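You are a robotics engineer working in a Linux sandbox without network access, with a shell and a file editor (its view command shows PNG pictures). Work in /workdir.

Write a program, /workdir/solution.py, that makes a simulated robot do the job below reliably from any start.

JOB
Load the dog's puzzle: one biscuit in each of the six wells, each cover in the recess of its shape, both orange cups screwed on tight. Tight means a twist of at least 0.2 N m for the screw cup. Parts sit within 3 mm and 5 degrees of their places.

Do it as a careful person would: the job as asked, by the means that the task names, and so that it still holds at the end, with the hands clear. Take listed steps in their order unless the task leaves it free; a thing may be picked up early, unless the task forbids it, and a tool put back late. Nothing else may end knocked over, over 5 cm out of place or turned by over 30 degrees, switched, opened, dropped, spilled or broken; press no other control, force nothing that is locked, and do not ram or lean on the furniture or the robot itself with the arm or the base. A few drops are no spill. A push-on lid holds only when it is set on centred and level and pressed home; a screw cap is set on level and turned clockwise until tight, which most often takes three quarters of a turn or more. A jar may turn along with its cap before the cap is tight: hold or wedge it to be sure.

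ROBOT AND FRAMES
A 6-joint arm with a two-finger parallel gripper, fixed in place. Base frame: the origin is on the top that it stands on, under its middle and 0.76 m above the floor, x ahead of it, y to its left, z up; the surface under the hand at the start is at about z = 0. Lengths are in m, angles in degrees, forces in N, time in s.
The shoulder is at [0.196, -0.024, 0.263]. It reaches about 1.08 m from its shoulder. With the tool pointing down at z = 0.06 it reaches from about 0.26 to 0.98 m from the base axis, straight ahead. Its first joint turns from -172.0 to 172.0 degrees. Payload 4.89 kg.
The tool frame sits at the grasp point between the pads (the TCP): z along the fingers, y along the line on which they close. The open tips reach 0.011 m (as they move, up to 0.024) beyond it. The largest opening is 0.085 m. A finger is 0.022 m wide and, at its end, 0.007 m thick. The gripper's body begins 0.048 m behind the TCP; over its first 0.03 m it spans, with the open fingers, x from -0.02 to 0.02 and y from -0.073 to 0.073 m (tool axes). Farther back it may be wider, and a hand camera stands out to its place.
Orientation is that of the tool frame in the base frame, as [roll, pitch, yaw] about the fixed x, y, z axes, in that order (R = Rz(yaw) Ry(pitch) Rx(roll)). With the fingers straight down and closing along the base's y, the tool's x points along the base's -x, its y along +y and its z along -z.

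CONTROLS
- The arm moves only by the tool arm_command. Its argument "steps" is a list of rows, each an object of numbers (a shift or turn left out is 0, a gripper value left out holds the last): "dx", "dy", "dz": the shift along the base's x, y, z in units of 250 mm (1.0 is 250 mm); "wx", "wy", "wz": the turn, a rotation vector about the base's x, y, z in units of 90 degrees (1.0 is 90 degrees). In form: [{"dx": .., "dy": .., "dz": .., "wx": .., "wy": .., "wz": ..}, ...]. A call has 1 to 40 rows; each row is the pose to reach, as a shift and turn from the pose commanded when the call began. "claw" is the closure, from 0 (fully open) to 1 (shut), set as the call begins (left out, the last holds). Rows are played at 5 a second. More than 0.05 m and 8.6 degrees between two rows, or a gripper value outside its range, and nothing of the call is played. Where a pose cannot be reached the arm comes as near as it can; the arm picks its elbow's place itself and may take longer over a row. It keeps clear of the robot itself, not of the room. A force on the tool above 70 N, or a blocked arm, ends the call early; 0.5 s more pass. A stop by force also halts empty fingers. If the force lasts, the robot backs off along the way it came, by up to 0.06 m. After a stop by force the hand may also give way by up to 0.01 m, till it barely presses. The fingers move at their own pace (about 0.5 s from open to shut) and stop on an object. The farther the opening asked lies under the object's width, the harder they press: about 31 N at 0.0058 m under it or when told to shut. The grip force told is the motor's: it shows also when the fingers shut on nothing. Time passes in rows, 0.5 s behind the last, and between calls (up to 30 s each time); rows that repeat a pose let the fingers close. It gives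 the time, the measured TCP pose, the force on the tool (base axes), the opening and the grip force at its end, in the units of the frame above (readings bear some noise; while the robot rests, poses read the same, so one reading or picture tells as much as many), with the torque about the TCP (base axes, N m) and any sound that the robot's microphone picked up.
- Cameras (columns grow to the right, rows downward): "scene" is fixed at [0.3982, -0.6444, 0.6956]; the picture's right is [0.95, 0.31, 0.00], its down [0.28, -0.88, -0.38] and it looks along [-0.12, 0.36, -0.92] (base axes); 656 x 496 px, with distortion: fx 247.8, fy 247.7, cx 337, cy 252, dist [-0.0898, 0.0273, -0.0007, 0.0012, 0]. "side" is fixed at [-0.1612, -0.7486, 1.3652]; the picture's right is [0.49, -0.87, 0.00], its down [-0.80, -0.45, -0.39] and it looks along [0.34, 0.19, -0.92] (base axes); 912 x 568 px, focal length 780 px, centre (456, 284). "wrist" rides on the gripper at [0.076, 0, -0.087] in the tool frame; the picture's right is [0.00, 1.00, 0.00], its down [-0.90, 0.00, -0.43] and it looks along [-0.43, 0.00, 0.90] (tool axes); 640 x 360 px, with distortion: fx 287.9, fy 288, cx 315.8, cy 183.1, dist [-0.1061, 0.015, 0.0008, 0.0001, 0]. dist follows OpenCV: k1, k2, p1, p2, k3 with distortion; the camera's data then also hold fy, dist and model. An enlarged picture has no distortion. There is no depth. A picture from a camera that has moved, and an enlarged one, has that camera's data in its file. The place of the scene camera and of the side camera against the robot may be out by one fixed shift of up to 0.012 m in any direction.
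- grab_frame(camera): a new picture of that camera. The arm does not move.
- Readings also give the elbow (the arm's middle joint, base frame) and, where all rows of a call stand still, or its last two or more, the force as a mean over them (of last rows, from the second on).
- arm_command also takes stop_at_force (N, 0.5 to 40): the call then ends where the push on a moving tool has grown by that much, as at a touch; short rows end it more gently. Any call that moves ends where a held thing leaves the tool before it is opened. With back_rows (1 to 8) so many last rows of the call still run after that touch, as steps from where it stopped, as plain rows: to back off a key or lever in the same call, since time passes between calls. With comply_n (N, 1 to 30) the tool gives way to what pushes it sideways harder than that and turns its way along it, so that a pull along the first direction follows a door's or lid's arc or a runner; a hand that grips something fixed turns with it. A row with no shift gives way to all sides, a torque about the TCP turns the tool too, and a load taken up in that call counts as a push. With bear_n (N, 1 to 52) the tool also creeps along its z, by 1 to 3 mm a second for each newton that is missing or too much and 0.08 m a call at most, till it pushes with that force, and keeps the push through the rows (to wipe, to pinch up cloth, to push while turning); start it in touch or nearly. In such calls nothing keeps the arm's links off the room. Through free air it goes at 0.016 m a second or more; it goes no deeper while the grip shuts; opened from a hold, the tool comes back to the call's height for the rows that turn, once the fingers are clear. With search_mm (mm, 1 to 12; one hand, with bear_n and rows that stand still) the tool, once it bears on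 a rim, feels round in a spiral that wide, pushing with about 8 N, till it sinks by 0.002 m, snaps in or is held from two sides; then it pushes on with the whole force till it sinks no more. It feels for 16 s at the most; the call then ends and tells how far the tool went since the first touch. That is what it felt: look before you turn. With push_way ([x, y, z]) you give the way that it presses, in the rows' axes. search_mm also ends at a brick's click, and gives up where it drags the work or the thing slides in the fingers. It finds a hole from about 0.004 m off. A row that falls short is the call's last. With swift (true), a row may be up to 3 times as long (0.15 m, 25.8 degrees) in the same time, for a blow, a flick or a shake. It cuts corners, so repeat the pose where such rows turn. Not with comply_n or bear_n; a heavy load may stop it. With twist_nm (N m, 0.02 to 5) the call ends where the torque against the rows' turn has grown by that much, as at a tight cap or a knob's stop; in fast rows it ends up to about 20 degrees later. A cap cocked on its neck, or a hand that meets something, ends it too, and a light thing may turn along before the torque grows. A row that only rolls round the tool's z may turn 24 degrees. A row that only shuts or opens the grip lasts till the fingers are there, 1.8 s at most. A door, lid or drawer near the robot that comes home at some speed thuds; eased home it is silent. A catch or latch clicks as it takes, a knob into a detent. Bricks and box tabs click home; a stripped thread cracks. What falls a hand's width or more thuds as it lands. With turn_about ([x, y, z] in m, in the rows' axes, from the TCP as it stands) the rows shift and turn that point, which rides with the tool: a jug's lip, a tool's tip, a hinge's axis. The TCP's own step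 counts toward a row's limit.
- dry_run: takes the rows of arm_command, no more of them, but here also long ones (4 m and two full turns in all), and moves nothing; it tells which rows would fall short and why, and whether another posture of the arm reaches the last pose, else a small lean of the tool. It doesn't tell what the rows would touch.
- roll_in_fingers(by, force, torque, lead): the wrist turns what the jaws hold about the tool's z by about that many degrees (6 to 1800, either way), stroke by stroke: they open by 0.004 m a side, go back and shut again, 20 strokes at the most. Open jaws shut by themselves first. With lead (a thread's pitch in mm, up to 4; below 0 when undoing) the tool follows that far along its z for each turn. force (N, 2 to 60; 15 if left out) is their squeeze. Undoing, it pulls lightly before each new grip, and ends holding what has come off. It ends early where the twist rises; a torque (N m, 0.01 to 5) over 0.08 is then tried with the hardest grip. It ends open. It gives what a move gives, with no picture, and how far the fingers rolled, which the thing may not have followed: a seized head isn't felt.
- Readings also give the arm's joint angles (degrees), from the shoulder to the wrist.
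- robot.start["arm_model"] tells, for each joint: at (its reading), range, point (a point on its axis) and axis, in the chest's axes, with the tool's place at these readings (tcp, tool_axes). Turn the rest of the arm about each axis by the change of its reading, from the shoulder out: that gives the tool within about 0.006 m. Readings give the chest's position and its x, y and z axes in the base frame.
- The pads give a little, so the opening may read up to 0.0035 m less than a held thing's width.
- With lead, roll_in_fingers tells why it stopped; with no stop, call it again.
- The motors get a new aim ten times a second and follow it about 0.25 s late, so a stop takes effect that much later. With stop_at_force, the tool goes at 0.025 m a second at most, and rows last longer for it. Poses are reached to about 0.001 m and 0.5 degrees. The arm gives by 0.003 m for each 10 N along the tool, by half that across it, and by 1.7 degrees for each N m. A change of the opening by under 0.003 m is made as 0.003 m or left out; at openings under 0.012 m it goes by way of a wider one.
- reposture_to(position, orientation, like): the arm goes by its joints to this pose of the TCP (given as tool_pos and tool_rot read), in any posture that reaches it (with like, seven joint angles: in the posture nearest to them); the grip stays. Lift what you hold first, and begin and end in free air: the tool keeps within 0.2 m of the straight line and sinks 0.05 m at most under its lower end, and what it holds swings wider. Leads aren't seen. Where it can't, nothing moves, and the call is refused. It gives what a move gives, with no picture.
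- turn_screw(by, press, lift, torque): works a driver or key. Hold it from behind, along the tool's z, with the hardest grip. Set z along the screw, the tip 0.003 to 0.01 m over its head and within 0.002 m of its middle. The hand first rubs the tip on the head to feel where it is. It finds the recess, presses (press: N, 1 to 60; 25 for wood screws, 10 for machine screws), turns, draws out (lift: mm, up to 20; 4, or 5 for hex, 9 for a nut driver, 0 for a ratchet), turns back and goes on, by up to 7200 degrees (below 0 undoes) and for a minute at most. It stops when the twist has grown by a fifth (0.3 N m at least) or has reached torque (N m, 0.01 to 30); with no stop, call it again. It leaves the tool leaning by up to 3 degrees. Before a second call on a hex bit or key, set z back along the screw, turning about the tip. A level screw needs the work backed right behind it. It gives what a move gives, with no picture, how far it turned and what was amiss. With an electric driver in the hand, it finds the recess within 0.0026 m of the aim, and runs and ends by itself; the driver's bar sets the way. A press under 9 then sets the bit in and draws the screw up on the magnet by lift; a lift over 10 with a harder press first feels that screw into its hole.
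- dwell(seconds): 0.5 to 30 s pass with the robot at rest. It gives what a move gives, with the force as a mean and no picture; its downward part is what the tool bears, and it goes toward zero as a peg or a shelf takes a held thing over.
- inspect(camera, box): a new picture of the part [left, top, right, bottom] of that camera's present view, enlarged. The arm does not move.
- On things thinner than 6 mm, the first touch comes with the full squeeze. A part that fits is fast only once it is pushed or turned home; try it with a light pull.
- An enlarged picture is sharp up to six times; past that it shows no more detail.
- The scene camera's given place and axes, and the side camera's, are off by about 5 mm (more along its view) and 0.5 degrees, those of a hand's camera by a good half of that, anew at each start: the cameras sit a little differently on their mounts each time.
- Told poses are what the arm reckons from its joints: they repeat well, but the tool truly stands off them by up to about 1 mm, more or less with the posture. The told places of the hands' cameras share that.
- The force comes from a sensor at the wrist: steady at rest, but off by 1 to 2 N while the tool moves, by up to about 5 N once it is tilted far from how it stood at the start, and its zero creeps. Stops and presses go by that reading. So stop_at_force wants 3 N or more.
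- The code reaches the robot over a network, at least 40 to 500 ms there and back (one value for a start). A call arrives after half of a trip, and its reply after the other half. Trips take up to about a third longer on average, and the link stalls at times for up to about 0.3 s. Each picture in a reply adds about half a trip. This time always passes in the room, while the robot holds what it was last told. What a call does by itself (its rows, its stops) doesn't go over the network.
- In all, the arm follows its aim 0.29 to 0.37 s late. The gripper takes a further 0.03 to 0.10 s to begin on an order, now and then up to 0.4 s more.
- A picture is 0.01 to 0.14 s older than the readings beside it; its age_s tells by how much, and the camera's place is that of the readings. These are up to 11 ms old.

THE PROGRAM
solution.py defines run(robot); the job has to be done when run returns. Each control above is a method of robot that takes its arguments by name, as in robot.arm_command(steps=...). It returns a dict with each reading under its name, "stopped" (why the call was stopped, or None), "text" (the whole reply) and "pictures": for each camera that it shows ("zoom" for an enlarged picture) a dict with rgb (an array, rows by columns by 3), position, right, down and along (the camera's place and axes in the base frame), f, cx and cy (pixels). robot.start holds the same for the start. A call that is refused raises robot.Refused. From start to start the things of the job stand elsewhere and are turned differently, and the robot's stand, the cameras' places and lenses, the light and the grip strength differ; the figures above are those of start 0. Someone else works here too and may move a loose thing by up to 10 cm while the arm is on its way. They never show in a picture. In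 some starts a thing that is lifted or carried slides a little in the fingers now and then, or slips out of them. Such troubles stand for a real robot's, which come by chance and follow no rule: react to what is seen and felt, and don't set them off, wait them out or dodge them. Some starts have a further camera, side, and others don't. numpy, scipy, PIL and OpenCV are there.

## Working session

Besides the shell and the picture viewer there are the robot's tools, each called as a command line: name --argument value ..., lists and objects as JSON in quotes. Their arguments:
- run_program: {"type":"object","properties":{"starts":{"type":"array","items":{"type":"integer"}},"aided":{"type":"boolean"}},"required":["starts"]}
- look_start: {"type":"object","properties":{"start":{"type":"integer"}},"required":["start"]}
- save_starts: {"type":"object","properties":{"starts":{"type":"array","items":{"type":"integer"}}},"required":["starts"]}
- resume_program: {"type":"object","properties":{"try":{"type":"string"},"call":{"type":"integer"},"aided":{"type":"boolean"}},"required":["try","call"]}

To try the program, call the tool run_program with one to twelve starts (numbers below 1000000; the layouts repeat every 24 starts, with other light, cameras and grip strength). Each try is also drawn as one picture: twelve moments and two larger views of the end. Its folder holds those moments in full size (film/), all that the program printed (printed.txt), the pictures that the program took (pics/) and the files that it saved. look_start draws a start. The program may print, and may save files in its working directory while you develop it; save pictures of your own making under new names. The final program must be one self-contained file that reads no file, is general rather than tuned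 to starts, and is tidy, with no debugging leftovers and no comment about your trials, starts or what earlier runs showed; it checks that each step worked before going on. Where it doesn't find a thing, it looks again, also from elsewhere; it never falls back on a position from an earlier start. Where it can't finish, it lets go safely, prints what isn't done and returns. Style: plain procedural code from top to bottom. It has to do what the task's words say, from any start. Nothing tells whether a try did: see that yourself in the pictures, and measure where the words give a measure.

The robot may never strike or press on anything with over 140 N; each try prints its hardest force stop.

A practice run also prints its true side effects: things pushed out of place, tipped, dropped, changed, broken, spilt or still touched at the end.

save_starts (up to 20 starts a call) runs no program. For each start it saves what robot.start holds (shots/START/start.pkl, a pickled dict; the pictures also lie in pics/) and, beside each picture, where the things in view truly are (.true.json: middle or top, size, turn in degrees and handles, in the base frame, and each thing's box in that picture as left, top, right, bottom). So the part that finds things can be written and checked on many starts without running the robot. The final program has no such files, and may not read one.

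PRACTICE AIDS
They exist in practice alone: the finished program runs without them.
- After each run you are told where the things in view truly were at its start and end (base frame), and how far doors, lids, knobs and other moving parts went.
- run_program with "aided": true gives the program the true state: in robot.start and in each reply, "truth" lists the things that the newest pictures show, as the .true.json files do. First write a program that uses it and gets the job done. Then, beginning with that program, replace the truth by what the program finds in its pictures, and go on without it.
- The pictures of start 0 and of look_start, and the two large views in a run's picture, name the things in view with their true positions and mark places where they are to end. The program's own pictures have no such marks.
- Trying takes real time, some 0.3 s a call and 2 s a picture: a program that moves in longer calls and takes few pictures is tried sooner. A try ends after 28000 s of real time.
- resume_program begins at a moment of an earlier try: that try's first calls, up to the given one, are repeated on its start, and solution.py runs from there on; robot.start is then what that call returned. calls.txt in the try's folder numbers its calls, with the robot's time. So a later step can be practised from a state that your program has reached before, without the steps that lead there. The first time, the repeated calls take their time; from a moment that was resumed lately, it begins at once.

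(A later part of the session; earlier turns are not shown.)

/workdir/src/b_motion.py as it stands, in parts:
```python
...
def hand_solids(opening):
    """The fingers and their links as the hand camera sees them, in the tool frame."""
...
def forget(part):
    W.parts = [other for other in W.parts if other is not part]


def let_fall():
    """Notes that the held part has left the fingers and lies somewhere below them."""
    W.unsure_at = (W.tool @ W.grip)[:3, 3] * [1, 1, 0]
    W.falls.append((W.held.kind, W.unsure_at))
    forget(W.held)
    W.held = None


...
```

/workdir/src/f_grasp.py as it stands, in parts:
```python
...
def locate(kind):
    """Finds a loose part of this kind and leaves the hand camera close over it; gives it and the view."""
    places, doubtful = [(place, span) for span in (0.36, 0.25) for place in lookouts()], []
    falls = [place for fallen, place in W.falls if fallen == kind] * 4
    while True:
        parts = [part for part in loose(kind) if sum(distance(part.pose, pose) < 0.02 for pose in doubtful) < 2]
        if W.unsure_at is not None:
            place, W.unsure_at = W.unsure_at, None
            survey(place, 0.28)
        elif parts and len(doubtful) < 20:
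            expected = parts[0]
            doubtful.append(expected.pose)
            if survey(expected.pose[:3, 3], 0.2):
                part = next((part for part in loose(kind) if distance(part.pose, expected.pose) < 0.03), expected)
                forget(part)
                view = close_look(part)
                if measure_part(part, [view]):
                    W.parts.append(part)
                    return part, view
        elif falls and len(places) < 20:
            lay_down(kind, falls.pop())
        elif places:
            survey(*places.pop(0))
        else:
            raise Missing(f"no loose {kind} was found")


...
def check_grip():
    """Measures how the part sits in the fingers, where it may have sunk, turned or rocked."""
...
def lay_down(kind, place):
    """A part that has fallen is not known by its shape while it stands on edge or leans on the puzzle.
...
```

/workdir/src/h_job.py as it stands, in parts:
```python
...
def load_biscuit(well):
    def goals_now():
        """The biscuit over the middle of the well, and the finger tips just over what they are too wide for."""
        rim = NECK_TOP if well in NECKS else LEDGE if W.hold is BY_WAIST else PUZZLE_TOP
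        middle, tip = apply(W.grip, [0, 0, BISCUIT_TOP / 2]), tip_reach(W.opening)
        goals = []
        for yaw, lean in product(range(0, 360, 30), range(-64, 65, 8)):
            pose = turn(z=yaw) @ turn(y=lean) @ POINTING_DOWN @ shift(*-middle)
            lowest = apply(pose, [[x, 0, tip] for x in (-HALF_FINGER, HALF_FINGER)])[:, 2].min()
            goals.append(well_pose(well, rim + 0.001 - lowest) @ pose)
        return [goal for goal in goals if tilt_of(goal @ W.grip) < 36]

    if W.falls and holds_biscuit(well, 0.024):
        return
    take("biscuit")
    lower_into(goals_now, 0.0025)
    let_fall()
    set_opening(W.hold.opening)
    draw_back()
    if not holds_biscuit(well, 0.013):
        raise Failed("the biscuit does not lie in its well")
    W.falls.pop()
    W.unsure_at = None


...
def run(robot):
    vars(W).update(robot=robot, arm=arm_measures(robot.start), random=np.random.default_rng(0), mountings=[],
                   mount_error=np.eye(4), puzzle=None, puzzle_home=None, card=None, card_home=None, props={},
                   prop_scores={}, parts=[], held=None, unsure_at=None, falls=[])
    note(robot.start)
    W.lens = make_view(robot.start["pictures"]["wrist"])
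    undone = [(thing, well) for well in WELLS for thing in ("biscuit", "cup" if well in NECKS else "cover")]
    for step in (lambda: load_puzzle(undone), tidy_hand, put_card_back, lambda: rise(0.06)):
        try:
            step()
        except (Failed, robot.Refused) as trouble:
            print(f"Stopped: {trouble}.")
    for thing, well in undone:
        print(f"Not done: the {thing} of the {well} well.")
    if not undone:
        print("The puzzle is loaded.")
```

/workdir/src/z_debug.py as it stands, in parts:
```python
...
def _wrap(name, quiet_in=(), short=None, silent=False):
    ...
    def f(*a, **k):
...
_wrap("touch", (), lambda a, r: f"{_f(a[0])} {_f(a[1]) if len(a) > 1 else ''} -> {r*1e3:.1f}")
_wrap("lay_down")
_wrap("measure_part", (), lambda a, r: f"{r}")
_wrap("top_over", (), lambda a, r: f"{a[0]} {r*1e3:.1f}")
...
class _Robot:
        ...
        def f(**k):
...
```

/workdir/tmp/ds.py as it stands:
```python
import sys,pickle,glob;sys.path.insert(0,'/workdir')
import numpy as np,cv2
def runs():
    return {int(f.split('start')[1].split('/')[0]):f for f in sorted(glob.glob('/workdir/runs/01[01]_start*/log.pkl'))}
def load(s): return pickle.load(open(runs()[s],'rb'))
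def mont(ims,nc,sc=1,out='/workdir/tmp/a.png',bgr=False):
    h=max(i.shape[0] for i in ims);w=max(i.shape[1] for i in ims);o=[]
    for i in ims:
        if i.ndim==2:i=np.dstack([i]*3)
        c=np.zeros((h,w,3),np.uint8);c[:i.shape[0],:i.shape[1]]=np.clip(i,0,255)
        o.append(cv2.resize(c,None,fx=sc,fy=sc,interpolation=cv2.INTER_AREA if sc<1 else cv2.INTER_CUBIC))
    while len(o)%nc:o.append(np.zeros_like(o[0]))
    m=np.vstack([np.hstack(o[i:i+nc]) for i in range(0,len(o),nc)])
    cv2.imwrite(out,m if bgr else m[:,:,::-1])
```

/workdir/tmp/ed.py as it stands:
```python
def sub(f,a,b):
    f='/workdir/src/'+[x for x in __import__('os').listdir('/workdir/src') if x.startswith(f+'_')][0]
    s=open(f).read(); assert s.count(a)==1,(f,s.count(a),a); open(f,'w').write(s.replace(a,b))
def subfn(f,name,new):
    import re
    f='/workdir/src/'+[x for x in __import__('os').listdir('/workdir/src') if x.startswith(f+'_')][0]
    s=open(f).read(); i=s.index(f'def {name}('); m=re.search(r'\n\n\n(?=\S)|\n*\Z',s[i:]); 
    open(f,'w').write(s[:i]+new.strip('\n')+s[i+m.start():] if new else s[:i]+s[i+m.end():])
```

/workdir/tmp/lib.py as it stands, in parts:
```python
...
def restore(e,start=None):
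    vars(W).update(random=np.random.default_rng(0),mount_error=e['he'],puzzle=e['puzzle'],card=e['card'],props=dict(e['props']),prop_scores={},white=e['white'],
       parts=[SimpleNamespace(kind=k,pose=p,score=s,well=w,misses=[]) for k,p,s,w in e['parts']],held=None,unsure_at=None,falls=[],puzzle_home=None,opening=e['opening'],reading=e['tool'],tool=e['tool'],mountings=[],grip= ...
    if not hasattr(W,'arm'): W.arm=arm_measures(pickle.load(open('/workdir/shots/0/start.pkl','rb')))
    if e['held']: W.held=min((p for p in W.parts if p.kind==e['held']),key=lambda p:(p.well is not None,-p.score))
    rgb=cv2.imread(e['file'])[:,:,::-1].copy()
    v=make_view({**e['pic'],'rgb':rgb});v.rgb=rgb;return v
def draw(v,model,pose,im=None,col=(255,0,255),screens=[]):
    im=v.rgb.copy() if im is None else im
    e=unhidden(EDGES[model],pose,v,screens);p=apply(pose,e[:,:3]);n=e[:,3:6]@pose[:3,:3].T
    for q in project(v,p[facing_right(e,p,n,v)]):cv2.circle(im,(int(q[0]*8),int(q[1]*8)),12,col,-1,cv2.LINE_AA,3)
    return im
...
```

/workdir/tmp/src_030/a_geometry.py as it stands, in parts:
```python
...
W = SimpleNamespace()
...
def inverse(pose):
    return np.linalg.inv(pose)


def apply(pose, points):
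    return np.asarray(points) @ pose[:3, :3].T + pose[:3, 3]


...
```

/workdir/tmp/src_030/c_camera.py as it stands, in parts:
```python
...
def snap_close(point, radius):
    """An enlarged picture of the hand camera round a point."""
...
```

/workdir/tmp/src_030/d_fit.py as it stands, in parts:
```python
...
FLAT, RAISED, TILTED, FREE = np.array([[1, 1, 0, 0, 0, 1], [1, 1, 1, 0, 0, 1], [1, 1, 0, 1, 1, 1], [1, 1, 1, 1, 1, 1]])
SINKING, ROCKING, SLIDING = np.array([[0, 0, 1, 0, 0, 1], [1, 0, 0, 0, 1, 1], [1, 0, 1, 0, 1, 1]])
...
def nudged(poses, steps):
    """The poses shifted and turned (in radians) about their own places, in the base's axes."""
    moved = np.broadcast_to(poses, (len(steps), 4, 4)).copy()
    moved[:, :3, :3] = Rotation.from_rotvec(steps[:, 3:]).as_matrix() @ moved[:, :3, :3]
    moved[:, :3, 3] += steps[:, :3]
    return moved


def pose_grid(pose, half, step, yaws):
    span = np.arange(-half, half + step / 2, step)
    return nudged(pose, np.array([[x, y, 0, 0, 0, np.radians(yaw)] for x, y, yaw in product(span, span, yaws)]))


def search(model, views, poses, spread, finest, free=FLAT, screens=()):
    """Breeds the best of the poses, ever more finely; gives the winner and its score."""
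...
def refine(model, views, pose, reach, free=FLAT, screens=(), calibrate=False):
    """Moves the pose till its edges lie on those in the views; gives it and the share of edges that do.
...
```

```bash
cd /workdir; cd tmp; python d8.py 033; cd ..; for s in 48 49 53 54; do echo == $s; grep -E 'lay_down|touch|FAILED|PRESS' runs/033_start$s/log.txt | grep -v '(test)' | sed 's/bone biscuit//; s/  */ /g' | cut -c1-130 | head -30; done
```

```text
033_start48
  # 43 biscuit in puzzle frame [-221.   -1.   16.] tilt 180 z [0.01, 0.022] moved 80
  # 113 biscuit in puzzle frame [-186.  -65.   12.] tilt 25 z [-0.001, 0.025] moved 62
  # 167 biscuit in puzzle frame [-184.    9.   16.] tilt 93 z [-0.002, 0.033] moved 44
  # 421 biscuit in puzzle frame [-163.   42.   11.] tilt 90 z [0.0, 0.022] moved 23
  drops 4
033_start49
  # 72 biscuit in puzzle frame [-223.  -24.   21.] tilt 90 z [0.01, 0.032] moved 86
  # 123 biscuit in puzzle frame [-251.  -76.   16.] tilt 180 z [0.01, 0.022] moved 116
  # 174 biscuit in puzzle frame [-146. -119.    7.] tilt 180 z [0.0, 0.012] moved 67
  # 225 biscuit in puzzle frame [-201.  -25.   31.] tilt 68 z [0.01, 0.052] moved 64
  drops 5
033_start53
  # 42 biscuit in puzzle frame [211. 102.   6.] tilt 180 z [0.0, 0.012] moved 111
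  # 93 biscuit in puzzle frame [213.  51.   6.] tilt 180 z [0.0, 0.012] moved 94
  # 144 biscuit in puzzle frame [252. -20.  11.] tilt 90 z [0.0, 0.022] moved 113
  # 252 biscuit in puzzle frame [233.  48.   6.] tilt 180 z [0.0, 0.012] moved 106
  # 1054 pentagon in puzzle frame [-223.  -45.   19.] tilt 131 z [-0.014, 0.053] moved 68
  drops 7
033_start54
  # 72 biscuit in puzzle frame [-172.   15.   11.] tilt 90 z [0.0, 0.022] moved 29
  # 123 biscuit in puzzle frame [-154.   26.   11.] tilt 90 z [0.0, 0.022] moved 11
  # 188 biscuit in puzzle frame [-170.   17.   11.] tilt 90 z [0.0, 0.022] moved 26
  # 239 biscuit in puzzle frame [-194.  -12.   21.] tilt 90 z [0.01, 0.032] moved 56
  drops 4
== 48
 touch <381.6 -592.3 17.5 y-85.2 t0.0> -> 3.0
 touch <379.5 -591.3 17.5 y-85.2 t0.0> [ 4.2 -2. ] -> 3.2
 touch <374.3 -504.8 17.9 y-85.2 t0.0> -> 32.7
 touch <374.5 -504.3 17.8 y-85.2 t0.0> -> 31.2
 touch <374.5 -504.2 17.9 y-85.3 t0.0> -> 31.1
 touch <374.5 -504.3 17.7 y-85.2 t0.0> -> 31.3
 touch <374.6 -504.5 17.8 y-85.3 t0.0> -> 31.3
 touch <374.4 -504.3 17.9 y-85.3 t0.0> -> 31.0
 [923s #506] lay_down biscuit [ 372.8 -360. 0. ]
 touch <418.0 -364.5 15.0 y0.0 t0.0> [27.1 12.8 0. ] -> 20.8
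 [950s #517] lay_down biscuit [ 343.8 -362.5 0. ]
 touch <415.0 -361.1 15.0 y0.0 t0.0> [11.8 27.6 0. ] -> 21.0
 [974s #528] lay_down biscuit [ 296.8 -367.8 0. ]
 touch <255.0 -392.0 51.0 y0.0 t0.0> [-6.8 29.2 0. ] -> 0.0
 [992s #539] lay_down biscuit [ 342. -361.6 0. ]
 touch <414.9 -361.2 15.0 y0.0 t0.0> [18.4 23.7 0. ] -> 20.8
 [1016s #550] lay_down biscuit [ 372.8 -360. 0. ]
 touch <411.3 -360.0 15.0 y0.0 t0.0> [ 2.1 29.9 0. ] -> 20.8
 [1040s #561] lay_down biscuit [ 343.8 -362.5 0. ]
 touch <419.0 -365.0 15.0 y0.0 t0.0> [27. 13.1 0. ] -> 20.7
 [1064s #572] lay_down biscuit [ 296.8 -367.8 0. ]
 touch <333.0 -359.8 15.0 y0.0 t0.0> [ 0.9 30. 0. ] -> 20.9
 [1089s #583] lay_down biscuit [ 342. -361.6 0. ]
 touch <410.5 -359.6 15.0 y0.0 t0.0> [ 2.2 29.9 0. ] -> 20.8
 [1114s #594] lay_down biscuit [ 372.8 -360. 0. ]
 touch <358.7 -334.5 15.0 y0.0 t0.0> [22.1 20.3 0. ] -> 5.2
 [1140s #605] lay_down biscuit [ 343.8 -362.5 0. ]
 touch <412.0 -360.5 15.0 y0.0 t0.0> [ 0.8 30. 0. ] -> 20.9
 [1165s #616] lay_down biscuit [ 296.8 -367.8 0. ]
 touch <318.8 -326.9 15.0 y0.0 t0.0> [-15. 26. 0.] -> 8.8
== 49
 touch <512.2 -412.1 18.2 y0.4 t0.0> -> 1.5
 [540s #293] lay_down biscuit [ 367.2 -423.8 0. ]
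 touch <364.3 -337.9 15.0 y0.0 t0.0> [-25.9 -15.1 0. ] -> 20.0
 [566s #304] lay_down biscuit [ 368.3 -419.6 0. ]
 touch <324.4 -368.4 25.0 y0.0 t0.0> [-29.8 -3. 0. ] -> 0.0
 touch <395.3 -441.8 51.0 y0.0 t0.0> [-18.8 -23.4 0. ] -> 0.0
 touch <362.6 -327.6 15.0 y0.0 t0.0> [-29.1 7.2 0. ] -> 19.9
 [607s #323] lay_down biscuit [ 368. -399.9 0. ]
 touch <325.8 -371.0 25.0 y0.0 t0.0> [-23.1 -19.1 0. ] -> 0.0
 touch <394.0 -435.8 51.0 y0.0 t0.0> [-30. 0.4 0. ] -> 0.0
 touch <382.4 -407.3 51.0 y0.0 t0.0> [-28.4 9.7 0. ] -> 0.0
 [638s #338] lay_down biscuit [ 368.7 -358.8 0. ]
 touch <293.4 -392.8 25.0 y0.0 t0.0> [-19.7 -22.6 0. ] -> 20.0
 [664s #353] lay_down biscuit [ 367.2 -423.8 0. ]
 touch <364.3 -331.7 15.0 y0.0 t0.0> [-25.8 15.4 0. ] -> 20.0
 [690s #364] lay_down biscuit [ 368.3 -419.6 0. ]
 touch <322.4 -368.9 25.0 y0.0 t0.0> [-29.9 2.4 0. ] -> 0.0
 [712s #379] lay_down biscuit [ 368. -399.9 0. ]
 touch <322.5 -370.7 25.0 y0.0 t0.0> [-28.1 -10.4 0. ] -> 0.0
 touch <395.9 -440.8 51.0 y0.0 t0.0> [-15.5 -25.7 0. ] -> 0.0
 [736s #390] lay_down biscuit [ 368.7 -358.8 0. ]
 touch <324.4 -371.7 25.0 y0.0 t0.0> [-23.7 -18.3 0. ] -> 0.0
 touch <374.7 -267.9 15.0 y0.0 t0.0> [-15.1 25.9 0. ] -> 20.1
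 [768s #405] lay_down biscuit [ 367.2 -423.8 0. ]
 touch <363.7 -333.1 15.0 y0.0 t0.0> [-28.2 10.2 0. ] -> 19.9
 [793s #416] lay_down biscuit [ 368.3 -419.6 0. ]
 touch <322.5 -367.8 25.0 y0.0 t0.0> [-29.3 6.6 0. ] -> 0.0
 touch <398.3 -443.3 51.0 y0.0 t0.0> [ -7.6 -29. 0. ] -> 0.0
 [816s #427] lay_down biscuit [ 368. -399.9 0. ]
 touch <322.8 -364.4 25.0 y0.0 t0.0> [-26.9 13.2 0. ] -> 0.0
== 53
 [487s #308] lay_down biscuit [ 129.7 -439.2 0. ]
 touch <110.7 -563.1 15.0 y0.0 t0.0> [-26.2 -14.6 0. ] -> 0.0
 touch <194.3 -359.9 15.0 y0.0 t0.0> [-12.6 27.2 0. ] -> 20.5
 [524s #323] lay_down biscuit [ 129.3 -436.7 0. ]
 touch <104.2 -560.3 15.0 y0.0 t0.0> [-26.6 -13.8 0. ] -> 0.0
 touch <190.8 -362.1 15.0 y0.0 t0.0> [-24.5 17.2 0. ] -> 20.7
 [560s #338] lay_down biscuit [ 147.6 -405.2 0. ]
 touch <231.6 -435.9 51.0 y0.0 t0.0> [-22.6 19.8 0. ] -> 0.0
 touch <198.4 -369.1 15.0 y0.0 t0.0> [-19.5 22.8 0. ] -> 20.9
 [596s #357] lay_down biscuit [ 130.3 -432. 0. ]
 touch <98.3 -557.3 15.0 y0.0 t0.0> [-22.5 -19.8 0. ] -> 0.0
 touch <169.2 -364.4 15.0 y0.0 t0.0> [-26.8 13.4 0. ] -> 20.9
 [640s #376] lay_down biscuit [ 119.2 -456.4 0. ]
 touch <191.2 -499.8 51.0 y0.0 t0.0> [-29.9 2.2 0. ] -> 0.0
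 [656s #383] lay_down biscuit [ 129.7 -439.2 0. ]
 touch <112.1 -561.7 15.0 y0.0 t0.0> [-28.5 -9.5 0. ] -> 12.8
 [680s #394] lay_down biscuit [ 129.3 -436.7 0. ]
 touch <108.5 -563.1 15.0 y0.0 t0.0> [-17.9 -24. 0. ] -> 0.0
 touch <195.5 -358.9 15.0 y0.0 t0.0> [-6.9 29.2 0. ] -> 14.8
 [715s #409] lay_down biscuit [ 147.6 -405.2 0. ]
 touch <241.0 -433.9 51.0 y0.0 t0.0> [12.6 27.2 0. ] -> 0.0
 [728s #416] lay_down biscuit [ 130.3 -432. 0. ]
 touch <96.3 -552.3 15.0 y0.0 t0.0> [-30. -1. 0.] -> 14.7
 [751s #427] lay_down biscuit [ 119.2 -456.4 0. ]
 FAILED touch there is no clear way for the hand
 [794s #450] lay_down biscuit [ 129.7 -439.2 0. ]
 touch <110.0 -561.5 15.0 y0.0 t0.0> [-28.7 -8.7 0. ] -> 8.7
 [828s #465] lay_down biscuit [ 129.3 -436.7 0. ]
 FAILED touch there is no clear way for the hand
 [870s #488] lay_down biscuit [ 129.7 -439.2 0. ]
== 54
 touch <675.0 186.1 18.0 y44.7 t0.0> -> 2.0
 [502s #286] lay_down biscuit [506.2 26. 0. ]
 touch <432.3 72.9 15.0 y0.0 t0.0> [-29.7 -4.1 0. ] -> 5.9
 [528s #297] lay_down biscuit [466.7 65.4 0. ]
 touch <381.1 110.0 15.0 y0.0 t0.0> [-28.3 9.8 0. ] -> 0.0
 [543s #304] lay_down biscuit [461.5 73.4 0. ]
 touch <413.7 131.2 15.0 y0.0 t0.0> [-29.3 6.6 0. ] -> 20.3
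 [564s #315] lay_down biscuit [467.2 66.6 0. ]
 touch <383.1 103.5 15.0 y0.0 t0.0> [-23. -19.3 0. ] -> 0.0
 [580s #322] lay_down biscuit [506.2 26. 0. ]
 touch <405.0 56.4 25.0 y0.0 t0.0> [-26.9 -13.2 0. ] -> 0.0
 touch <495.2 -33.5 25.0 y0.0 t0.0> [-11.1 -27.9 0. ] -> 0.0
 [602s #333] lay_down biscuit [466.7 65.4 0. ]
 touch <380.7 107.4 15.0 y0.0 t0.0> [-30. 0.1 0. ] -> 0.0
 [615s #340] lay_down biscuit [461.5 73.4 0. ]
 touch <414.2 126.1 15.0 y0.0 t0.0> [-27.2 -12.7 0. ] -> 20.5
 [637s #351] lay_down biscuit [467.2 66.6 0. ]
 touch <413.2 129.0 15.0 y0.0 t0.0> [-30. 1.2 0. ] -> 20.3
 [661s #362] lay_down biscuit [506.2 26. 0. ]
 touch <467.0 59.9 15.0 y0.0 t0.0> [-19.5 -22.8 0. ] -> 20.5
 [684s #373] lay_down biscuit [466.7 65.4 0. ]
 touch <381.5 110.9 15.0 y0.0 t0.0> [-27. 13. 0.] -> 0.0
 [699s #380] lay_down biscuit [461.5 73.4 0. ]
 touch <382.8 100.9 15.0 y0.0 t0.0> [-17.5 -24.4 0. ] -> 0.0
 [711s #387] lay_down biscuit [467.2 66.6 0. ]
 touch <382.8 103.9 15.0 y0.0 t0.0> [-24.1 -17.8 0. ] -> 0.0
 [724s #394] lay_down biscuit [506.2 26. 0. ]
 touch <405.0 56.4 25.0 y0.0 t0.0> [-26.8 -13.4 0. ] -> 0.0
 [737s #401] lay_down biscuit [466.7 65.4 0. ]
 touch <381.2 104.5 15.0 y0.0 t0.0> [-27.9 -11. 0. ] -> 0.0
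```

```bash
cd /workdir; awk '/load_biscuit far neck/{n++} n>=2' runs/033_start48/log.txt | grep -E 'load_biscuit|approach|check_grip|feel_to|biscuit_in|set_opening|measure_part|!!|FAILED' | cut -c1-220 | head -24
```

```text
 [287s #167] load_biscuit far neck
   biscuit_in far neck None 
   measure_part True
   approach (waist,<205.6 -284.9 29.3 y18.3 t0.0>) [-87.8   0.3   0.    0.    0.   73.9]
   measure_part True
   approach (waist,<205.6 -285.7 29.3 y18.4 t0.0>) [-87.8   0.3   0.    0.    0.   73.8]
   feel_to False goal <205.6 -285.7 29.3 y18.4 t0.0> at <204.0 -287.0 29.6 y18.4 t0.2> F [0.2, -0.3, -0.1]
   set_opening 0.0162 -> 0.0187 5.7N
   set_opening 0.0227 -> 0.0223 0.1N
   set_opening 0.0132 -> 0.0184 13.7N
   check_grip grip <-12.2 -0.7 43.3 y-1.3 t8.2> 0.0184 TRUE bone biscuit d[ 8.7  5.2 14.3] tilt 0 yaw -146.0 est <364.6 -511.6 53.7 y35.8 t8.2>
   check_grip grip <-12.2 -0.6 43.3 y-1.6 t8.2> 0.0184 TRUE bone biscuit d[ 7.3  4.6 15.5] tilt 8 yaw -145.0 est <374.7 -505.5 68.5 y36.5 t0.5>
  feel_to True goal <379.6 -501.8 74.3 y34.8 t8.0> at <378.1 -501.9 75.9 y35.0 t7.7> F [0.0, 0.6, 0.9]
  set_opening 0.0320 -> 0.032 0.1N
   biscuit_in far neck 0.63 [bone biscuit [ 4. -9. 30.] tilt 112 z [0.009, 0.051]]
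    feel_to True goal <374.3 -504.8 42.1 y49.8 t0.0> at <372.9 -505.2 74.8 y49.6 t0.1> F [0.1, 0.4, 1.1]
   feel_to False goal <414.3 -492.2 74.1 y109.8 t0.0> at <414.3 -492.2 74.1 y109.8 t0.0> F [0.3, 0.3, 0.1]
   feel_to False goal <380.0 -503.0 74.1 y109.8 t0.0> at <380.0 -503.0 74.1 y109.8 t0.0> F [0.4, -0.8, -0.3]
   feel_to False goal <383.4 -463.8 74.1 y169.8 t0.0> at <383.4 -463.8 74.1 y169.8 t0.0> F [-0.1, -0.6, 0.4]
   feel_to False goal <375.6 -498.9 74.1 y169.8 t0.0> at <375.6 -498.9 74.1 y169.8 t0.0> F [-0.1, 0.2, -0.3]
   feel_to False goal <343.3 -476.3 74.1 y-130.2 t0.0> at <343.3 -476.3 74.1 y-130.2 t0.0> F [0.2, -0.1, 0.0]
   feel_to True goal <369.8 -500.7 74.1 y-130.2 t0.0> at <364.6 -495.8 74.9 y-130.3 t0.1> F [0.2, -0.7, 0.0]
   feel_to False goal <334.2 -517.3 74.1 y-85.2 t0.0> at <334.2 -517.3 74.1 y-85.2 t0.0> F [0.2, 0.2, 0.4]
   feel_to False goal <368.5 -506.6 74.1 y-85.2 t0.0> at <368.5 -506.6 74.1 y-85.2 t0.0> F [0.2, 1.6, 2.4]
```

```bash
cd /workdir/tmp; cat g3.py; cat g2.py | head -60; grep -h -B8 'check_grip' ../runs/03[0-3]_*/log.txt | grep -E 'approach|check_grip' | python -c "
import sys,re,numpy as np
h=None;R={}
for l in sys.stdin:
    if 'approach' in l: h=l.split('(')[1].split(',')[0]
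    elif 'TRUE' in l:
        d=np.array([float(x) for x in re.search(r'd\[(.*?)\]',l).group(1).split()]); R.setdefault(h,[]).append(np.linalg.norm(d))
for h,v in R.items(): print(h,len(v),np.sort(v)[::-1][:10].round(1))
"
```

```text
from lib import *
import multiprocessing as mp
MID={"biscuit": .006, "cup": .0115}
import lib
if len(sys.argv)>2: exec(open(sys.argv[2]).read(),vars(lib))
cases=[c for c in pickle.load(open('g2.pkl','rb')) if (c['kind']=='biscuit')==(sys.argv[1]=='b') and (c['first'] or c['kind']!='biscuit')]
def one(c):
    v=restore(c['e']); W.held=SimpleNamespace(kind=c['kind']); lib.snap_close=lambda *a:v
    W.tool=c['e']['tool']; v.hand=None
    prior=W.tool@W.grip; lib.check_grip(); p=W.tool@W.grip; k=c['kind']
    per={'biscuit':180,'square':90,'pentagon':72,'hexagon':60}.get(k)
    err=lambda p:(*((c['tc']-apply(p,[0,0,MID.get(k,.0155)]))@W.tool[:3,:3]*1e3),c['tilt']-tilt_of(p),wrap(c['yaw']-yaw_of(p),per) if per else 0)
    return err(prior),err(p)
if __name__=='__main__':
    with mp.Pool(2) as P: R=np.array(P.map(one,cases,8))
    for c,(a,b) in zip(cases,R):
        if np.linalg.norm(b[:3])>3 or abs(b[3])>(8 if c['kind']=='biscuit' else 3.5) or abs(b[4])>3.5: print(c['run'],c['e']['n'],c['kind'],c['first'],'prior',a.round(1),'after',b.round(1),'true tilt',c['tilt'])
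    for k in sorted({c['kind'] for c in cases}):
        m=np.array([c['kind']==k and c['first'] for c in cases]); print(k,m.sum(),'rms prior',np.sqrt((R[m,0]**2).mean(0)),'after',np.sqrt((R[m,1]**2).mean(0)),'med',np.median(R[m,1],0))
# benchmark of check_grip on covers/cups (first check after take only => prior is nominal), cached cases
from lib import *
NAME={'biscuit':'bone biscuit','cup':'screw cup'}; MID={"biscuit": .006, "cup": .0115}
cases=[]
for d in sorted(glob.glob('/workdir/runs/0[12]*')):
    nm=os.path.basename(d)
    if nm<'016' or nm.startswith('026') or not os.path.exists(d+'/dump.pkl'): continue
    D=dump(nm); prev=None
    for e in D:
        if e['stack'] and e['stack'][-1]=='check_grip' and e.get('truth') and 'file' in e:
            k=e['held']; p=e['tool']@e['grip']; c=apply(p,[0,0,MID.get(k,.0155)])
            T=[t for t in e['truth'] if t['name']==NAME.get(k,k+' cover')]
            if not T: continue
            t=min(T,key=lambda t:np.linalg.norm(np.array(t['centre'])-c)); tc=np.array(t['centre'])
            if k=='pentagon': tc=tc-0.0033*np.array([-np.sin(np.radians(t['yaw'])),np.cos(np.radians(t['yaw'])),0])
            if np.linalg.norm(tc-c)>.03: continue
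            # told-vs-true offset from the puzzle
            pz=[q for q in e['truth'] if q['name']=='dog puzzle']
            cases.append(dict(run=nm,e=e,kind=k,first=prev!='check',tc=tc,tilt=t['tilt'],yaw=t['yaw']))
        if e['stack'] and e['stack'][-1]=='check_grip': prev='check'
        elif 'take' in e['stack']: prev=None
for c in cases: c['e']['truth']=None
pickle.dump(cases,open('g2.pkl','wb')); print(len(cases))
None 137 [17.7 17.5  5.3  5.2  5.2  4.9  4.8  4.7  4.7  4.6]
```

```bash
cd /workdir/tmp; sed -i "s#runs/0\[12\]\*#runs/0[123]*#" g2.py; python - <<'E'
s=open('g2.py').read()
s=s.replace("pz=[q for q in e['truth'] if q['name']=='dog puzzle']","pass")
open('g2.py','w').write(s)
s=open('g3.py').read()
s=s.replace("c['first'],'prior'","c['e']['opening'],'prior'")
open('g3.py','w').write(s)
E
time python g2.py; time python g3.py b
```

```text
802
016_start77 255 biscuit 0.0157 prior [-1.1 -0.5 -1.  16.   0.4] after [-0.7 -2.  -1.  16.   0.1] true tilt 16
017_start76 132 biscuit 0.0188 prior [ -1.    0.4   0.8 178.4   0. ] after [ -0.5   1.2   0.8 178.4   0.3] true tilt 179
017_start90 73 biscuit 0.04 prior [-1.7 -0.4  2.2  0.   1.4] after [-2.5  0.1  2.2  0.   0.4] true tilt 0
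018_start97 109 biscuit 0.04 prior [-0.9 -0.8  2.8  1.   1.5] after [-2.9 -1.   2.8  1.   0.1] true tilt 1
029_start164 94 biscuit 0.04 prior [ 0.6 -0.6  3.6  1.   0.8] after [-0.7 -0.6  3.6  1.   0. ] true tilt 1
030_start48 271 biscuit 0.04 prior [  1.2   0.7  -0.8 179.6  -0.7] after [  0.7   0.1  -0.8 179.6   0.2] true tilt 180
030_start53 270 biscuit 0.0396 prior [  0.8   0.2  -0.2 179.6  -0.3] after [  0.6  -0.5  -0.2 179.7   0.2] true tilt 180
030_start53 346 biscuit 0.0412 prior [ -0.9  -0.1  -0.2 179.8  -0.2] after [ -0.2  -0.9  -0.2 179.8  -0.4] true tilt 180
030_start54 254 biscuit 0.0399 prior [  0.8   1.5   0.3 180.    0.4] after [ -0.6   1.3   0.3 180.    1.1] true tilt 180
030_start54 465 biscuit 0.0399 prior [  1.3   1.3   0.1 179.3  -0.9] after [  0.6   1.3   0.1 179.3   0.1] true tilt 180
030_start59 237 biscuit 0.0417 prior [ -2.2   0.1   0.5 179.4   0.2] after [ -1.8  -0.3   0.5 179.4   0.4] true tilt 180
030_start65 292 biscuit 0.04 prior [ -0.6  -0.7  -0.  179.5  -0.2] after [ -0.8  -1.   -0.  179.5   0.2] true tilt 180
033_start48 135 biscuit 0.04 prior [  1.4  -0.3  -1.4 177.3  -1.9] after [  2.   -1.3  -1.4 177.3  -1.1] true tilt 178
033_start48 191 biscuit 0.0184 prior [-3.1  0.8 -0.6 -0.8 -0.5] after [ 6.5  0.7 -9.8 -7.1  2.2] true tilt 0
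033_start49 196 biscuit 0.0402 prior [  0.6  -1.7  -0.2 179.   -0.5] after [  0.5  -1.9  -0.2 179.    0.2] true tilt 179
033_start53 64 biscuit 0.04 prior [  0.3   0.    0.2 180.   -0.7] after [  0.4  -0.5   0.2 180.    0.2] true tilt 180
033_start53 115 biscuit 0.04 prior [  0.9   0.9   1.1 179.6  -0.2] after [ -0.1   0.3   1.1 179.6  -0.1] true tilt 180
033_start53 274 biscuit 0.0412 prior [  0.6   0.8  -1.1 179.    0.1] after [  0.7   0.   -1.1 179.   -0. ] true tilt 179
033_start54 210 biscuit 0.0399 prior [  0.4   0.7   0.5 179.9  -0.5] after [  0.    1.2   0.5 179.9   0. ] true tilt 180
biscuit 409 rms prior [ 0.98  0.8   0.76 33.2   0.74] after [ 0.95  0.9   0.82 33.2   0.56] med [ 0.15 -0.25 -0.12  0.   -0.01]
real	0m8.326s
user	0m1.494s
sys	0m0.166s

real	0m24.729s
user	0m46.889s
sys	0m0.288s
```

```bash
cd /workdir/tmp; cat > g4.py <<'E'
from lib import *
import lib
cases=[c for c in pickle.load(open('g2.pkl','rb')) if c['kind']=='biscuit' and c['e']['opening']<.03 and c['first']]
print(len(cases))
ims=[]
_rf=lib.refine
for c in cases:
    v=restore(c['e']); W.held=SimpleNamespace(kind='biscuit'); lib.snap_close=lambda *a:v
    W.tool=c['e']['tool']; g0=W.grip.copy(); F=[]
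    def rf(*a,**k):
        r=_rf(*a,**k); F.append(r); return r
    lib.refine=rf; lib.check_grip()
    sh=[round(float(f[1]),2) for f in F]
    if c['run']=='033_start48' and c['e']['n']==191 or len(ims)<2:
        im=draw(v,'biscuit',g0,col=(0,255,0)); im=draw(v,'biscuit',W.grip,im); ims.append(im)
    e=lambda g:((c['tc']-apply(W.tool@g,[0,0,.006]))@W.tool[:3,:3]*1e3).round(1)
    print(c['run'][:3],c['run'][9:],c['e']['n'],sh,e(g0),e(W.grip))
mont(ims,3,.6)
E
python g4.py | cut -c1-120
```

```text
23
016 77 255 [0.7, 0.7, 0.56, 0.57, 0.29] [-1.1 -0.5 -1. ] [-0.7 -2.  -1. ]
017 76 132 [0.79, 0.79, 0.7, 0.66, 0.69] [-1.   0.4  0.8] [-0.5  1.2  0.8]
017 76 169 [0.69, 0.7, 0.7, 0.69, 0.68] [-0.6 -0.5  0.6] [ 0.6 -0.2  0.6]
017 82 131 [0.76, 0.73, 0.75, 0.75, 0.74] [ 0.3  0.  -0.2] [-0.5  0.  -0.2]
017 98 110 [0.71, 0.65, 0.57, 0.65, 0.45] [-0.8 -1.4  0.3] [ 0.4 -0.5  0.3]
018 102 136 [0.75, 0.75, 0.75, 0.73, 0.73] [ 0.  -0.6  1.1] [-0.7 -0.7  1.1]
018 104 128 [0.6, 0.6, 0.6, 0.6, 0.6] [-0.9 -0.5  0.9] [ 0.1 -0.8  0.9]
018 96 95 [0.76, 0.79, 0.78, 0.8, 0.8] [-1.7 -0.9 -1. ] [-1.9 -0.6  0.5]
019 128 141 [0.6, 0.6, 0.6, 0.6, 0.6] [-0.8 -0.7 -0.5] [ 0.3 -1.2 -0.5]
020 120 138 [0.79, 0.79, 0.78, 0.73, 0.78] [0.1 0.7 1.3] [-0.6  0.3  1.3]
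020 124 116 [0.61, 0.61, 0.56, 0.56, 0.56] [ 0.1 -0.4  1.5] [-0.4 -0.8  1.5]
020 126 122 [0.78, 0.8, 0.8, 0.8, 0.8] [ 1.3 -0.4 -0.8] [ 2.2 -0.2 -0.8]
025 146 123 [0.21, 0.63, 0.54, 0.59, 0.57] [ 1.4 -1.7  1.1] [ 1.2 -2.2 -1.4]
025 148 101 [0.62, 0.59, 0.62, 0.62, 0.62] [-0.7 -0.5  2.3] [-0.2 -0.9  2.3]
025 150 132 [0.8, 0.8, 0.8, 0.8, 0.8] [-0.   1.1  0.8] [0.2 0.7 0.8]
028 48 95 [0.78, 0.64, 0.4, 0.5, 0.41] [2.5 1.3 0.1] [ 1.3 -0.2  0. ]
029 154 73 [0.74, 0.74, 0.56, 0.54, 0.62] [ 1.3 -0.9 -0.4] [ 0.3 -1.7 -0.4]
029 160 106 [0.76, 0.76, 0.76, 0.76, 0.76] [-0.3 -0.8 -0.1] [-0.3 -0.8 -0.1]
030 53 137 [0.79, 0.77, 0.78, 0.74, 0.74] [-0.8 -0.1  0. ] [-0.2 -0.7  0. ]
031 54 456 [0.77, 0.77, 0.75, 0.75, 0.75] [ 1.6 -0.   0.4] [ 0.7 -0.3  0.4]
032 48 200 [0.8, 0.78, 0.78, 0.77, 0.75] [1.1 0.8 0.1] [1.  0.2 0.1]
032 54 209 [0.77, 0.77, 0.77, 0.77, 0.77] [ 0.7  0.3 -0. ] [ 0.5  0.3 -0. ]
033 48 191 [0.3, 0.29, 0.38, 0.31, 0.56] [-3.1  0.8 -0.6] [ 6.5  0.7 -9.8]
```

View /workdir/tmp/a.png

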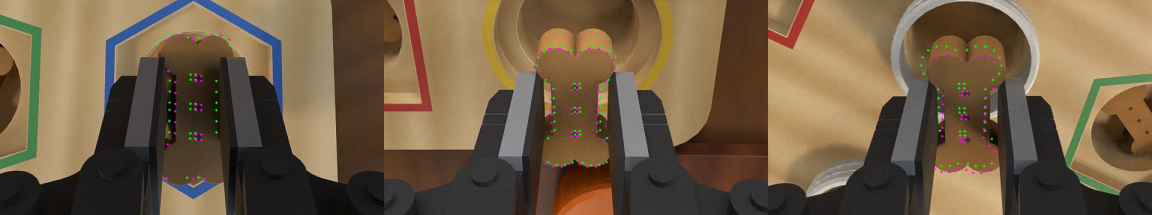

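```bash
cd /workdir/tmp; python - <<'E'
from ed import *
subfn('f','lay_down','')
sub('f','''    falls = [place for fallen, place in W.falls if fallen == kind] * 4
''','')
sub('f','''        elif falls and len(places) < 20:
            lay_down(kind, falls.pop())
''','')
subfn('b','let_fall','''
def let_fall():
    """Notes that the held part has left the fingers and lies somewhere below them."""
    forget(W.held)
    W.held, W.unsure_at, W.strays = None, (W.tool @ W.grip)[:3, 3] * [1, 1, 0], W.strays + 1
''')
sub('h','if W.falls and holds','if W.strays and holds')
sub('h','''    W.falls.pop()
    W.unsure_at = None
''','''    W.unsure_at, W.strays = None, W.strays - 1
''')
sub('h','falls=[])','strays=0)')
sub('z','_wrap("lay_down")\n','')
E
sed -i 's/falls=\[\]/strays=0/' lib.py
cat > v3.py <<'E'
def check_grip():
    kind = W.held.kind
    view = snap_close(apply(W.tool @ W.grip, [0, 0, 0.01]), 0.03 if kind == "biscuit" else 0.04)
    view.camera, view.hand = inverse(W.tool) @ view.camera, hand_solids(W.opening)
    slides = np.array([[0, 0, depth / 1000, 0, 0, np.radians(yaw)]
                       for depth, yaw in product(range(-4, 12), range(-15, 16, 3))])
    sunk, _ = search(kind, [view], nudged(W.grip, slides), 0.0012, 0.0004, SINKING)
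    shifted, _ = search(kind, [view], pose_grid(W.grip, 0.004, 0.001, (-3, 0, 3)), 0.0008, 0.0004)
    fits = [refine(kind, [view], W.grip, 0.0015)]
    for start, free, spread, doubt in ((sunk, FLAT, 0.0004, 0.02), (shifted, FLAT, 0.0004, 0.06), (W.grip, ROCKING, 0.003, 0.06),
                                       (W.grip, SLIDING, 0.002, 0.12), (sunk, SLIDING, 0.004, 0.12)):
        slid, _ = search(kind, [view], np.array([start]), spread, 0.0004, free)
        slid, share = refine(kind, [view], slid, 0.001, free)
        fits.append((slid, share - doubt))
    grip, share = max(fits, key=lambda fit: fit[1])
    if share > 0.35:
        W.grip = grip
E
sed -i "s/abs(b\[3\])>(8/abs(wrap(b[3],180))>(8/" g3.py
python g3.py b v3.py; python g3.py c; python g3.py c v3.py
```

```text
016_start77 255 biscuit 0.0157 prior [-1.1 -0.5 -1.  16.   0.4] after [-0.7 -2.  -1.  16.   0.1] true tilt 16
017_start90 73 biscuit 0.04 prior [-1.7 -0.4  2.2  0.   1.4] after [-2.5  0.1  2.2  0.   0.4] true tilt 0
018_start97 109 biscuit 0.04 prior [-0.9 -0.8  2.8  1.   1.5] after [-2.9 -1.   2.8  1.   0.1] true tilt 1
029_start164 94 biscuit 0.04 prior [ 0.6 -0.6  3.6  1.   0.8] after [-0.7 -0.6  3.6  1.   0. ] true tilt 1
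biscuit 409 rms prior [ 0.98  0.8   0.76 33.2   0.74] after [ 0.89  0.9   0.67 33.2   0.56] med [ 0.14 -0.25 -0.12  0.   -0.02]
019_start116 205 square 0.017 prior [-1.9 -0.1  7.4  0.3 -4. ] after [-6.4 -0.1  7.5 -1.2 -3.9] true tilt 1
019_start116 213 square 0.017 prior [-5.3  0.3  5.2 -0.4 -1.2] after [-2.7  0.4  4.9 -3.8 -2.2] true tilt 0
019_start116 221 square 0.017 prior [-3.4  0.2  3.1  0.  -1.5] after [-2.9  0.3  2.9 -2.1 -2.2] true tilt 0
025_start153 226 square 0.0172 prior [-2.5  0.1  1.6  8.   0.9] after [-2.6 -0.1  1.6  8.   1.1] true tilt 8
029_start154 315 hexagon 0.0173 prior [-3.   1.1  6.8 13.5  8.4] after [-3.1  1.6  6.8 13.6  8.3] true tilt 14
029_start154 323 hexagon 0.0173 prior [-0.9  1.1  0.3  6.5 10.4] after [-0.9  0.7  1.2  5.   3.4] true tilt 7
029_start154 331 hexagon 0.0173 prior [ 2.7  1.6 -2.2  4.2  3.3] after [ 1.8  0.7 -2.2  3.8 -0.3] true tilt 5
029_start158 276 pentagon 0.0172 prior [ 1.9 -1.  -1.7 -0.2 -0.3] after [ 1.8 -1.7 -1.7 -0.2 -0.3] true tilt 0
029_start165 286 pentagon 0.0173 prior [ 1.9  0.2 -2.8 -0.7  0.1] after [ 2.   0.  -2.8 -0.7 -0.1] true tilt 0
030_start48 589 square 0.0173 prior [ 0.2  0.1 -2.5 12.6  1.3] after [ 2.4  0.2 -3.2  3.5  0.4] true tilt 13
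030_start48 593 square 0.0173 prior [ 3.2  0.7 -2.8  2.7 -0. ] after [ 0.6  0.7 -2.1 -5.6  0.3] true tilt 3
030_start48 597 square 0.0173 prior [-0.5  0.7 -1.8 11.8  0.5] after [ 2.1  0.6 -2.5  3.2  0.7] true tilt 12
030_start48 601 square 0.0173 prior [ 2.8  0.8 -2.3  2.7 -0.2] after [ 3.  -0.3 -2.3  2.5  0.8] true tilt 3
030_start49 749 pentagon 0.0172 prior [-1.6 -1.3 -2.7  1.   0.5] after [ 0.1 -1.3 -2.7  1.   0.3] true tilt 1
030_start59 548 pentagon 0.0172 prior [ 1.6  0.5 -2.2 -0.6  0.2] after [ 2.1  0.5 -2.2 -0.6  0.3] true tilt 0
cup 114 rms prior [0.92 0.84 0.84 0.59 0.  ] after [0.81 0.92 0.49 0.59 0.  ] med [ 0.15 -0.19  0.13 -0.16  0.  ]
hexagon 57 rms prior [1.38 0.98 1.93 0.76 1.  ] after [0.92 0.82 0.59 0.59 0.63] med [ 0.08 -0.24 -0.21 -0.3   0.03]
pentagon 65 rms prior [1.05 0.83 1.59 1.69 2.9 ] after [0.93 0.9  0.71 0.64 0.48] med [ 0.08 -0.23 -0.22  0.    0.12]
round 56 rms prior [0.92 0.78 0.6  0.51 0.  ] after [0.9  0.86 0.53 0.51 0.  ] med [-0.12 -0.16 -0.03  0.    0.  ]
square 58 rms prior [1.37 1.02 1.53 0.5  1.51] after [1.19 0.83 1.17 0.51 0.73] med [ 0.29 -0.17 -0.16 -0.35 -0.04]
019_start116 205 square 0.017 prior [-1.9 -0.1  7.4  0.3 -4. ] after [-6.4 -0.1  7.5 -1.2 -3.9] true tilt 1
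019_start116 213 square 0.017 prior [-5.3  0.3  5.2 -0.4 -1.2] after [-2.7  0.3  4.9 -3.7 -2.3] true tilt 0
019_start116 221 square 0.017 prior [-3.4  0.2  3.1  0.  -1.5] after [-2.9  0.3  2.9 -2.1 -2.2] true tilt 0
025_start153 226 square 0.0172 prior [-2.5  0.1  1.6  8.   0.9] after [-2.6 -0.1  1.6  8.   1.1] true tilt 8
029_start154 315 hexagon 0.0173 prior [-3.   1.1  6.8 13.5  8.4] after [-3.1  1.6  6.8 13.6  8.3] true tilt 14
029_start154 323 hexagon 0.0173 prior [-0.9  1.1  0.3  6.5 10.4] after [-0.9  0.7  1.2  5.   3.4] true tilt 7
029_start154 331 hexagon 0.0173 prior [ 2.7  1.6 -2.2  4.2  3.3] after [ 1.8  0.7 -2.2  3.8 -0.3] true tilt 5
029_start158 276 pentagon 0.0172 prior [ 1.9 -1.  -1.7 -0.2 -0.3] after [ 1.8 -1.7 -1.7 -0.2 -0.3] true tilt 0
029_start165 286 pentagon 0.0173 prior [ 1.9  0.2 -2.8 -0.7  0.1] after [ 2.   0.  -2.8 -0.7 -0.1] true tilt 0
030_start48 589 square 0.0173 prior [ 0.2  0.1 -2.5 12.6  1.3] after [ 2.4  0.2 -3.2  3.5  0.3] true tilt 13
030_start48 593 square 0.0173 prior [ 3.2  0.7 -2.8  2.7 -0. ] after [ 0.6  0.7 -2.1 -5.6  0.3] true tilt 3
030_start48 597 square 0.0173 prior [-0.5  0.7 -1.8 11.8  0.5] after [ 2.1  0.7 -2.5  3.2  0.7] true tilt 12
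030_start48 601 square 0.0173 prior [ 2.8  0.8 -2.3  2.7 -0.2] after [ 3.  -0.3 -2.3  2.5  0.8] true tilt 3
030_start49 749 pentagon 0.0172 prior [-1.6 -1.3 -2.7  1.   0.5] after [ 0.1 -1.3 -2.7  1.   0.3] true tilt 1
030_start59 548 pentagon 0.0172 prior [ 1.6  0.5 -2.2 -0.6  0.2] after [ 2.1  0.5 -2.2 -0.6  0.3] true tilt 0
cup 114 rms prior [0.92 0.84 0.84 0.59 0.  ] after [0.81 0.92 0.49 0.59 0.  ] med [ 0.15 -0.19  0.13 -0.16  0.  ]
hexagon 57 rms prior [1.38 0.98 1.93 0.76 1.  ] after [0.92 0.82 0.59 0.6  0.64] med [ 0.08 -0.24 -0.21 -0.3   0.03]
pentagon 65 rms prior [1.05 0.83 1.59 1.69 2.9 ] after [0.93 0.9  0.71 0.64 0.48] med [ 0.08 -0.23 -0.22  0.    0.12]
round 56 rms prior [0.92 0.78 0.6  0.51 0.  ] after [0.9  0.86 0.53 0.51 0.  ] med [-0.12 -0.16 -0.03  0.    0.  ]
square 58 rms prior [1.37 1.02 1.53 0.5  1.51] after [1.19 0.83 1.16 0.54 0.72] med [ 0.23 -0.17 -0.12 -0.35 -0.04]
```

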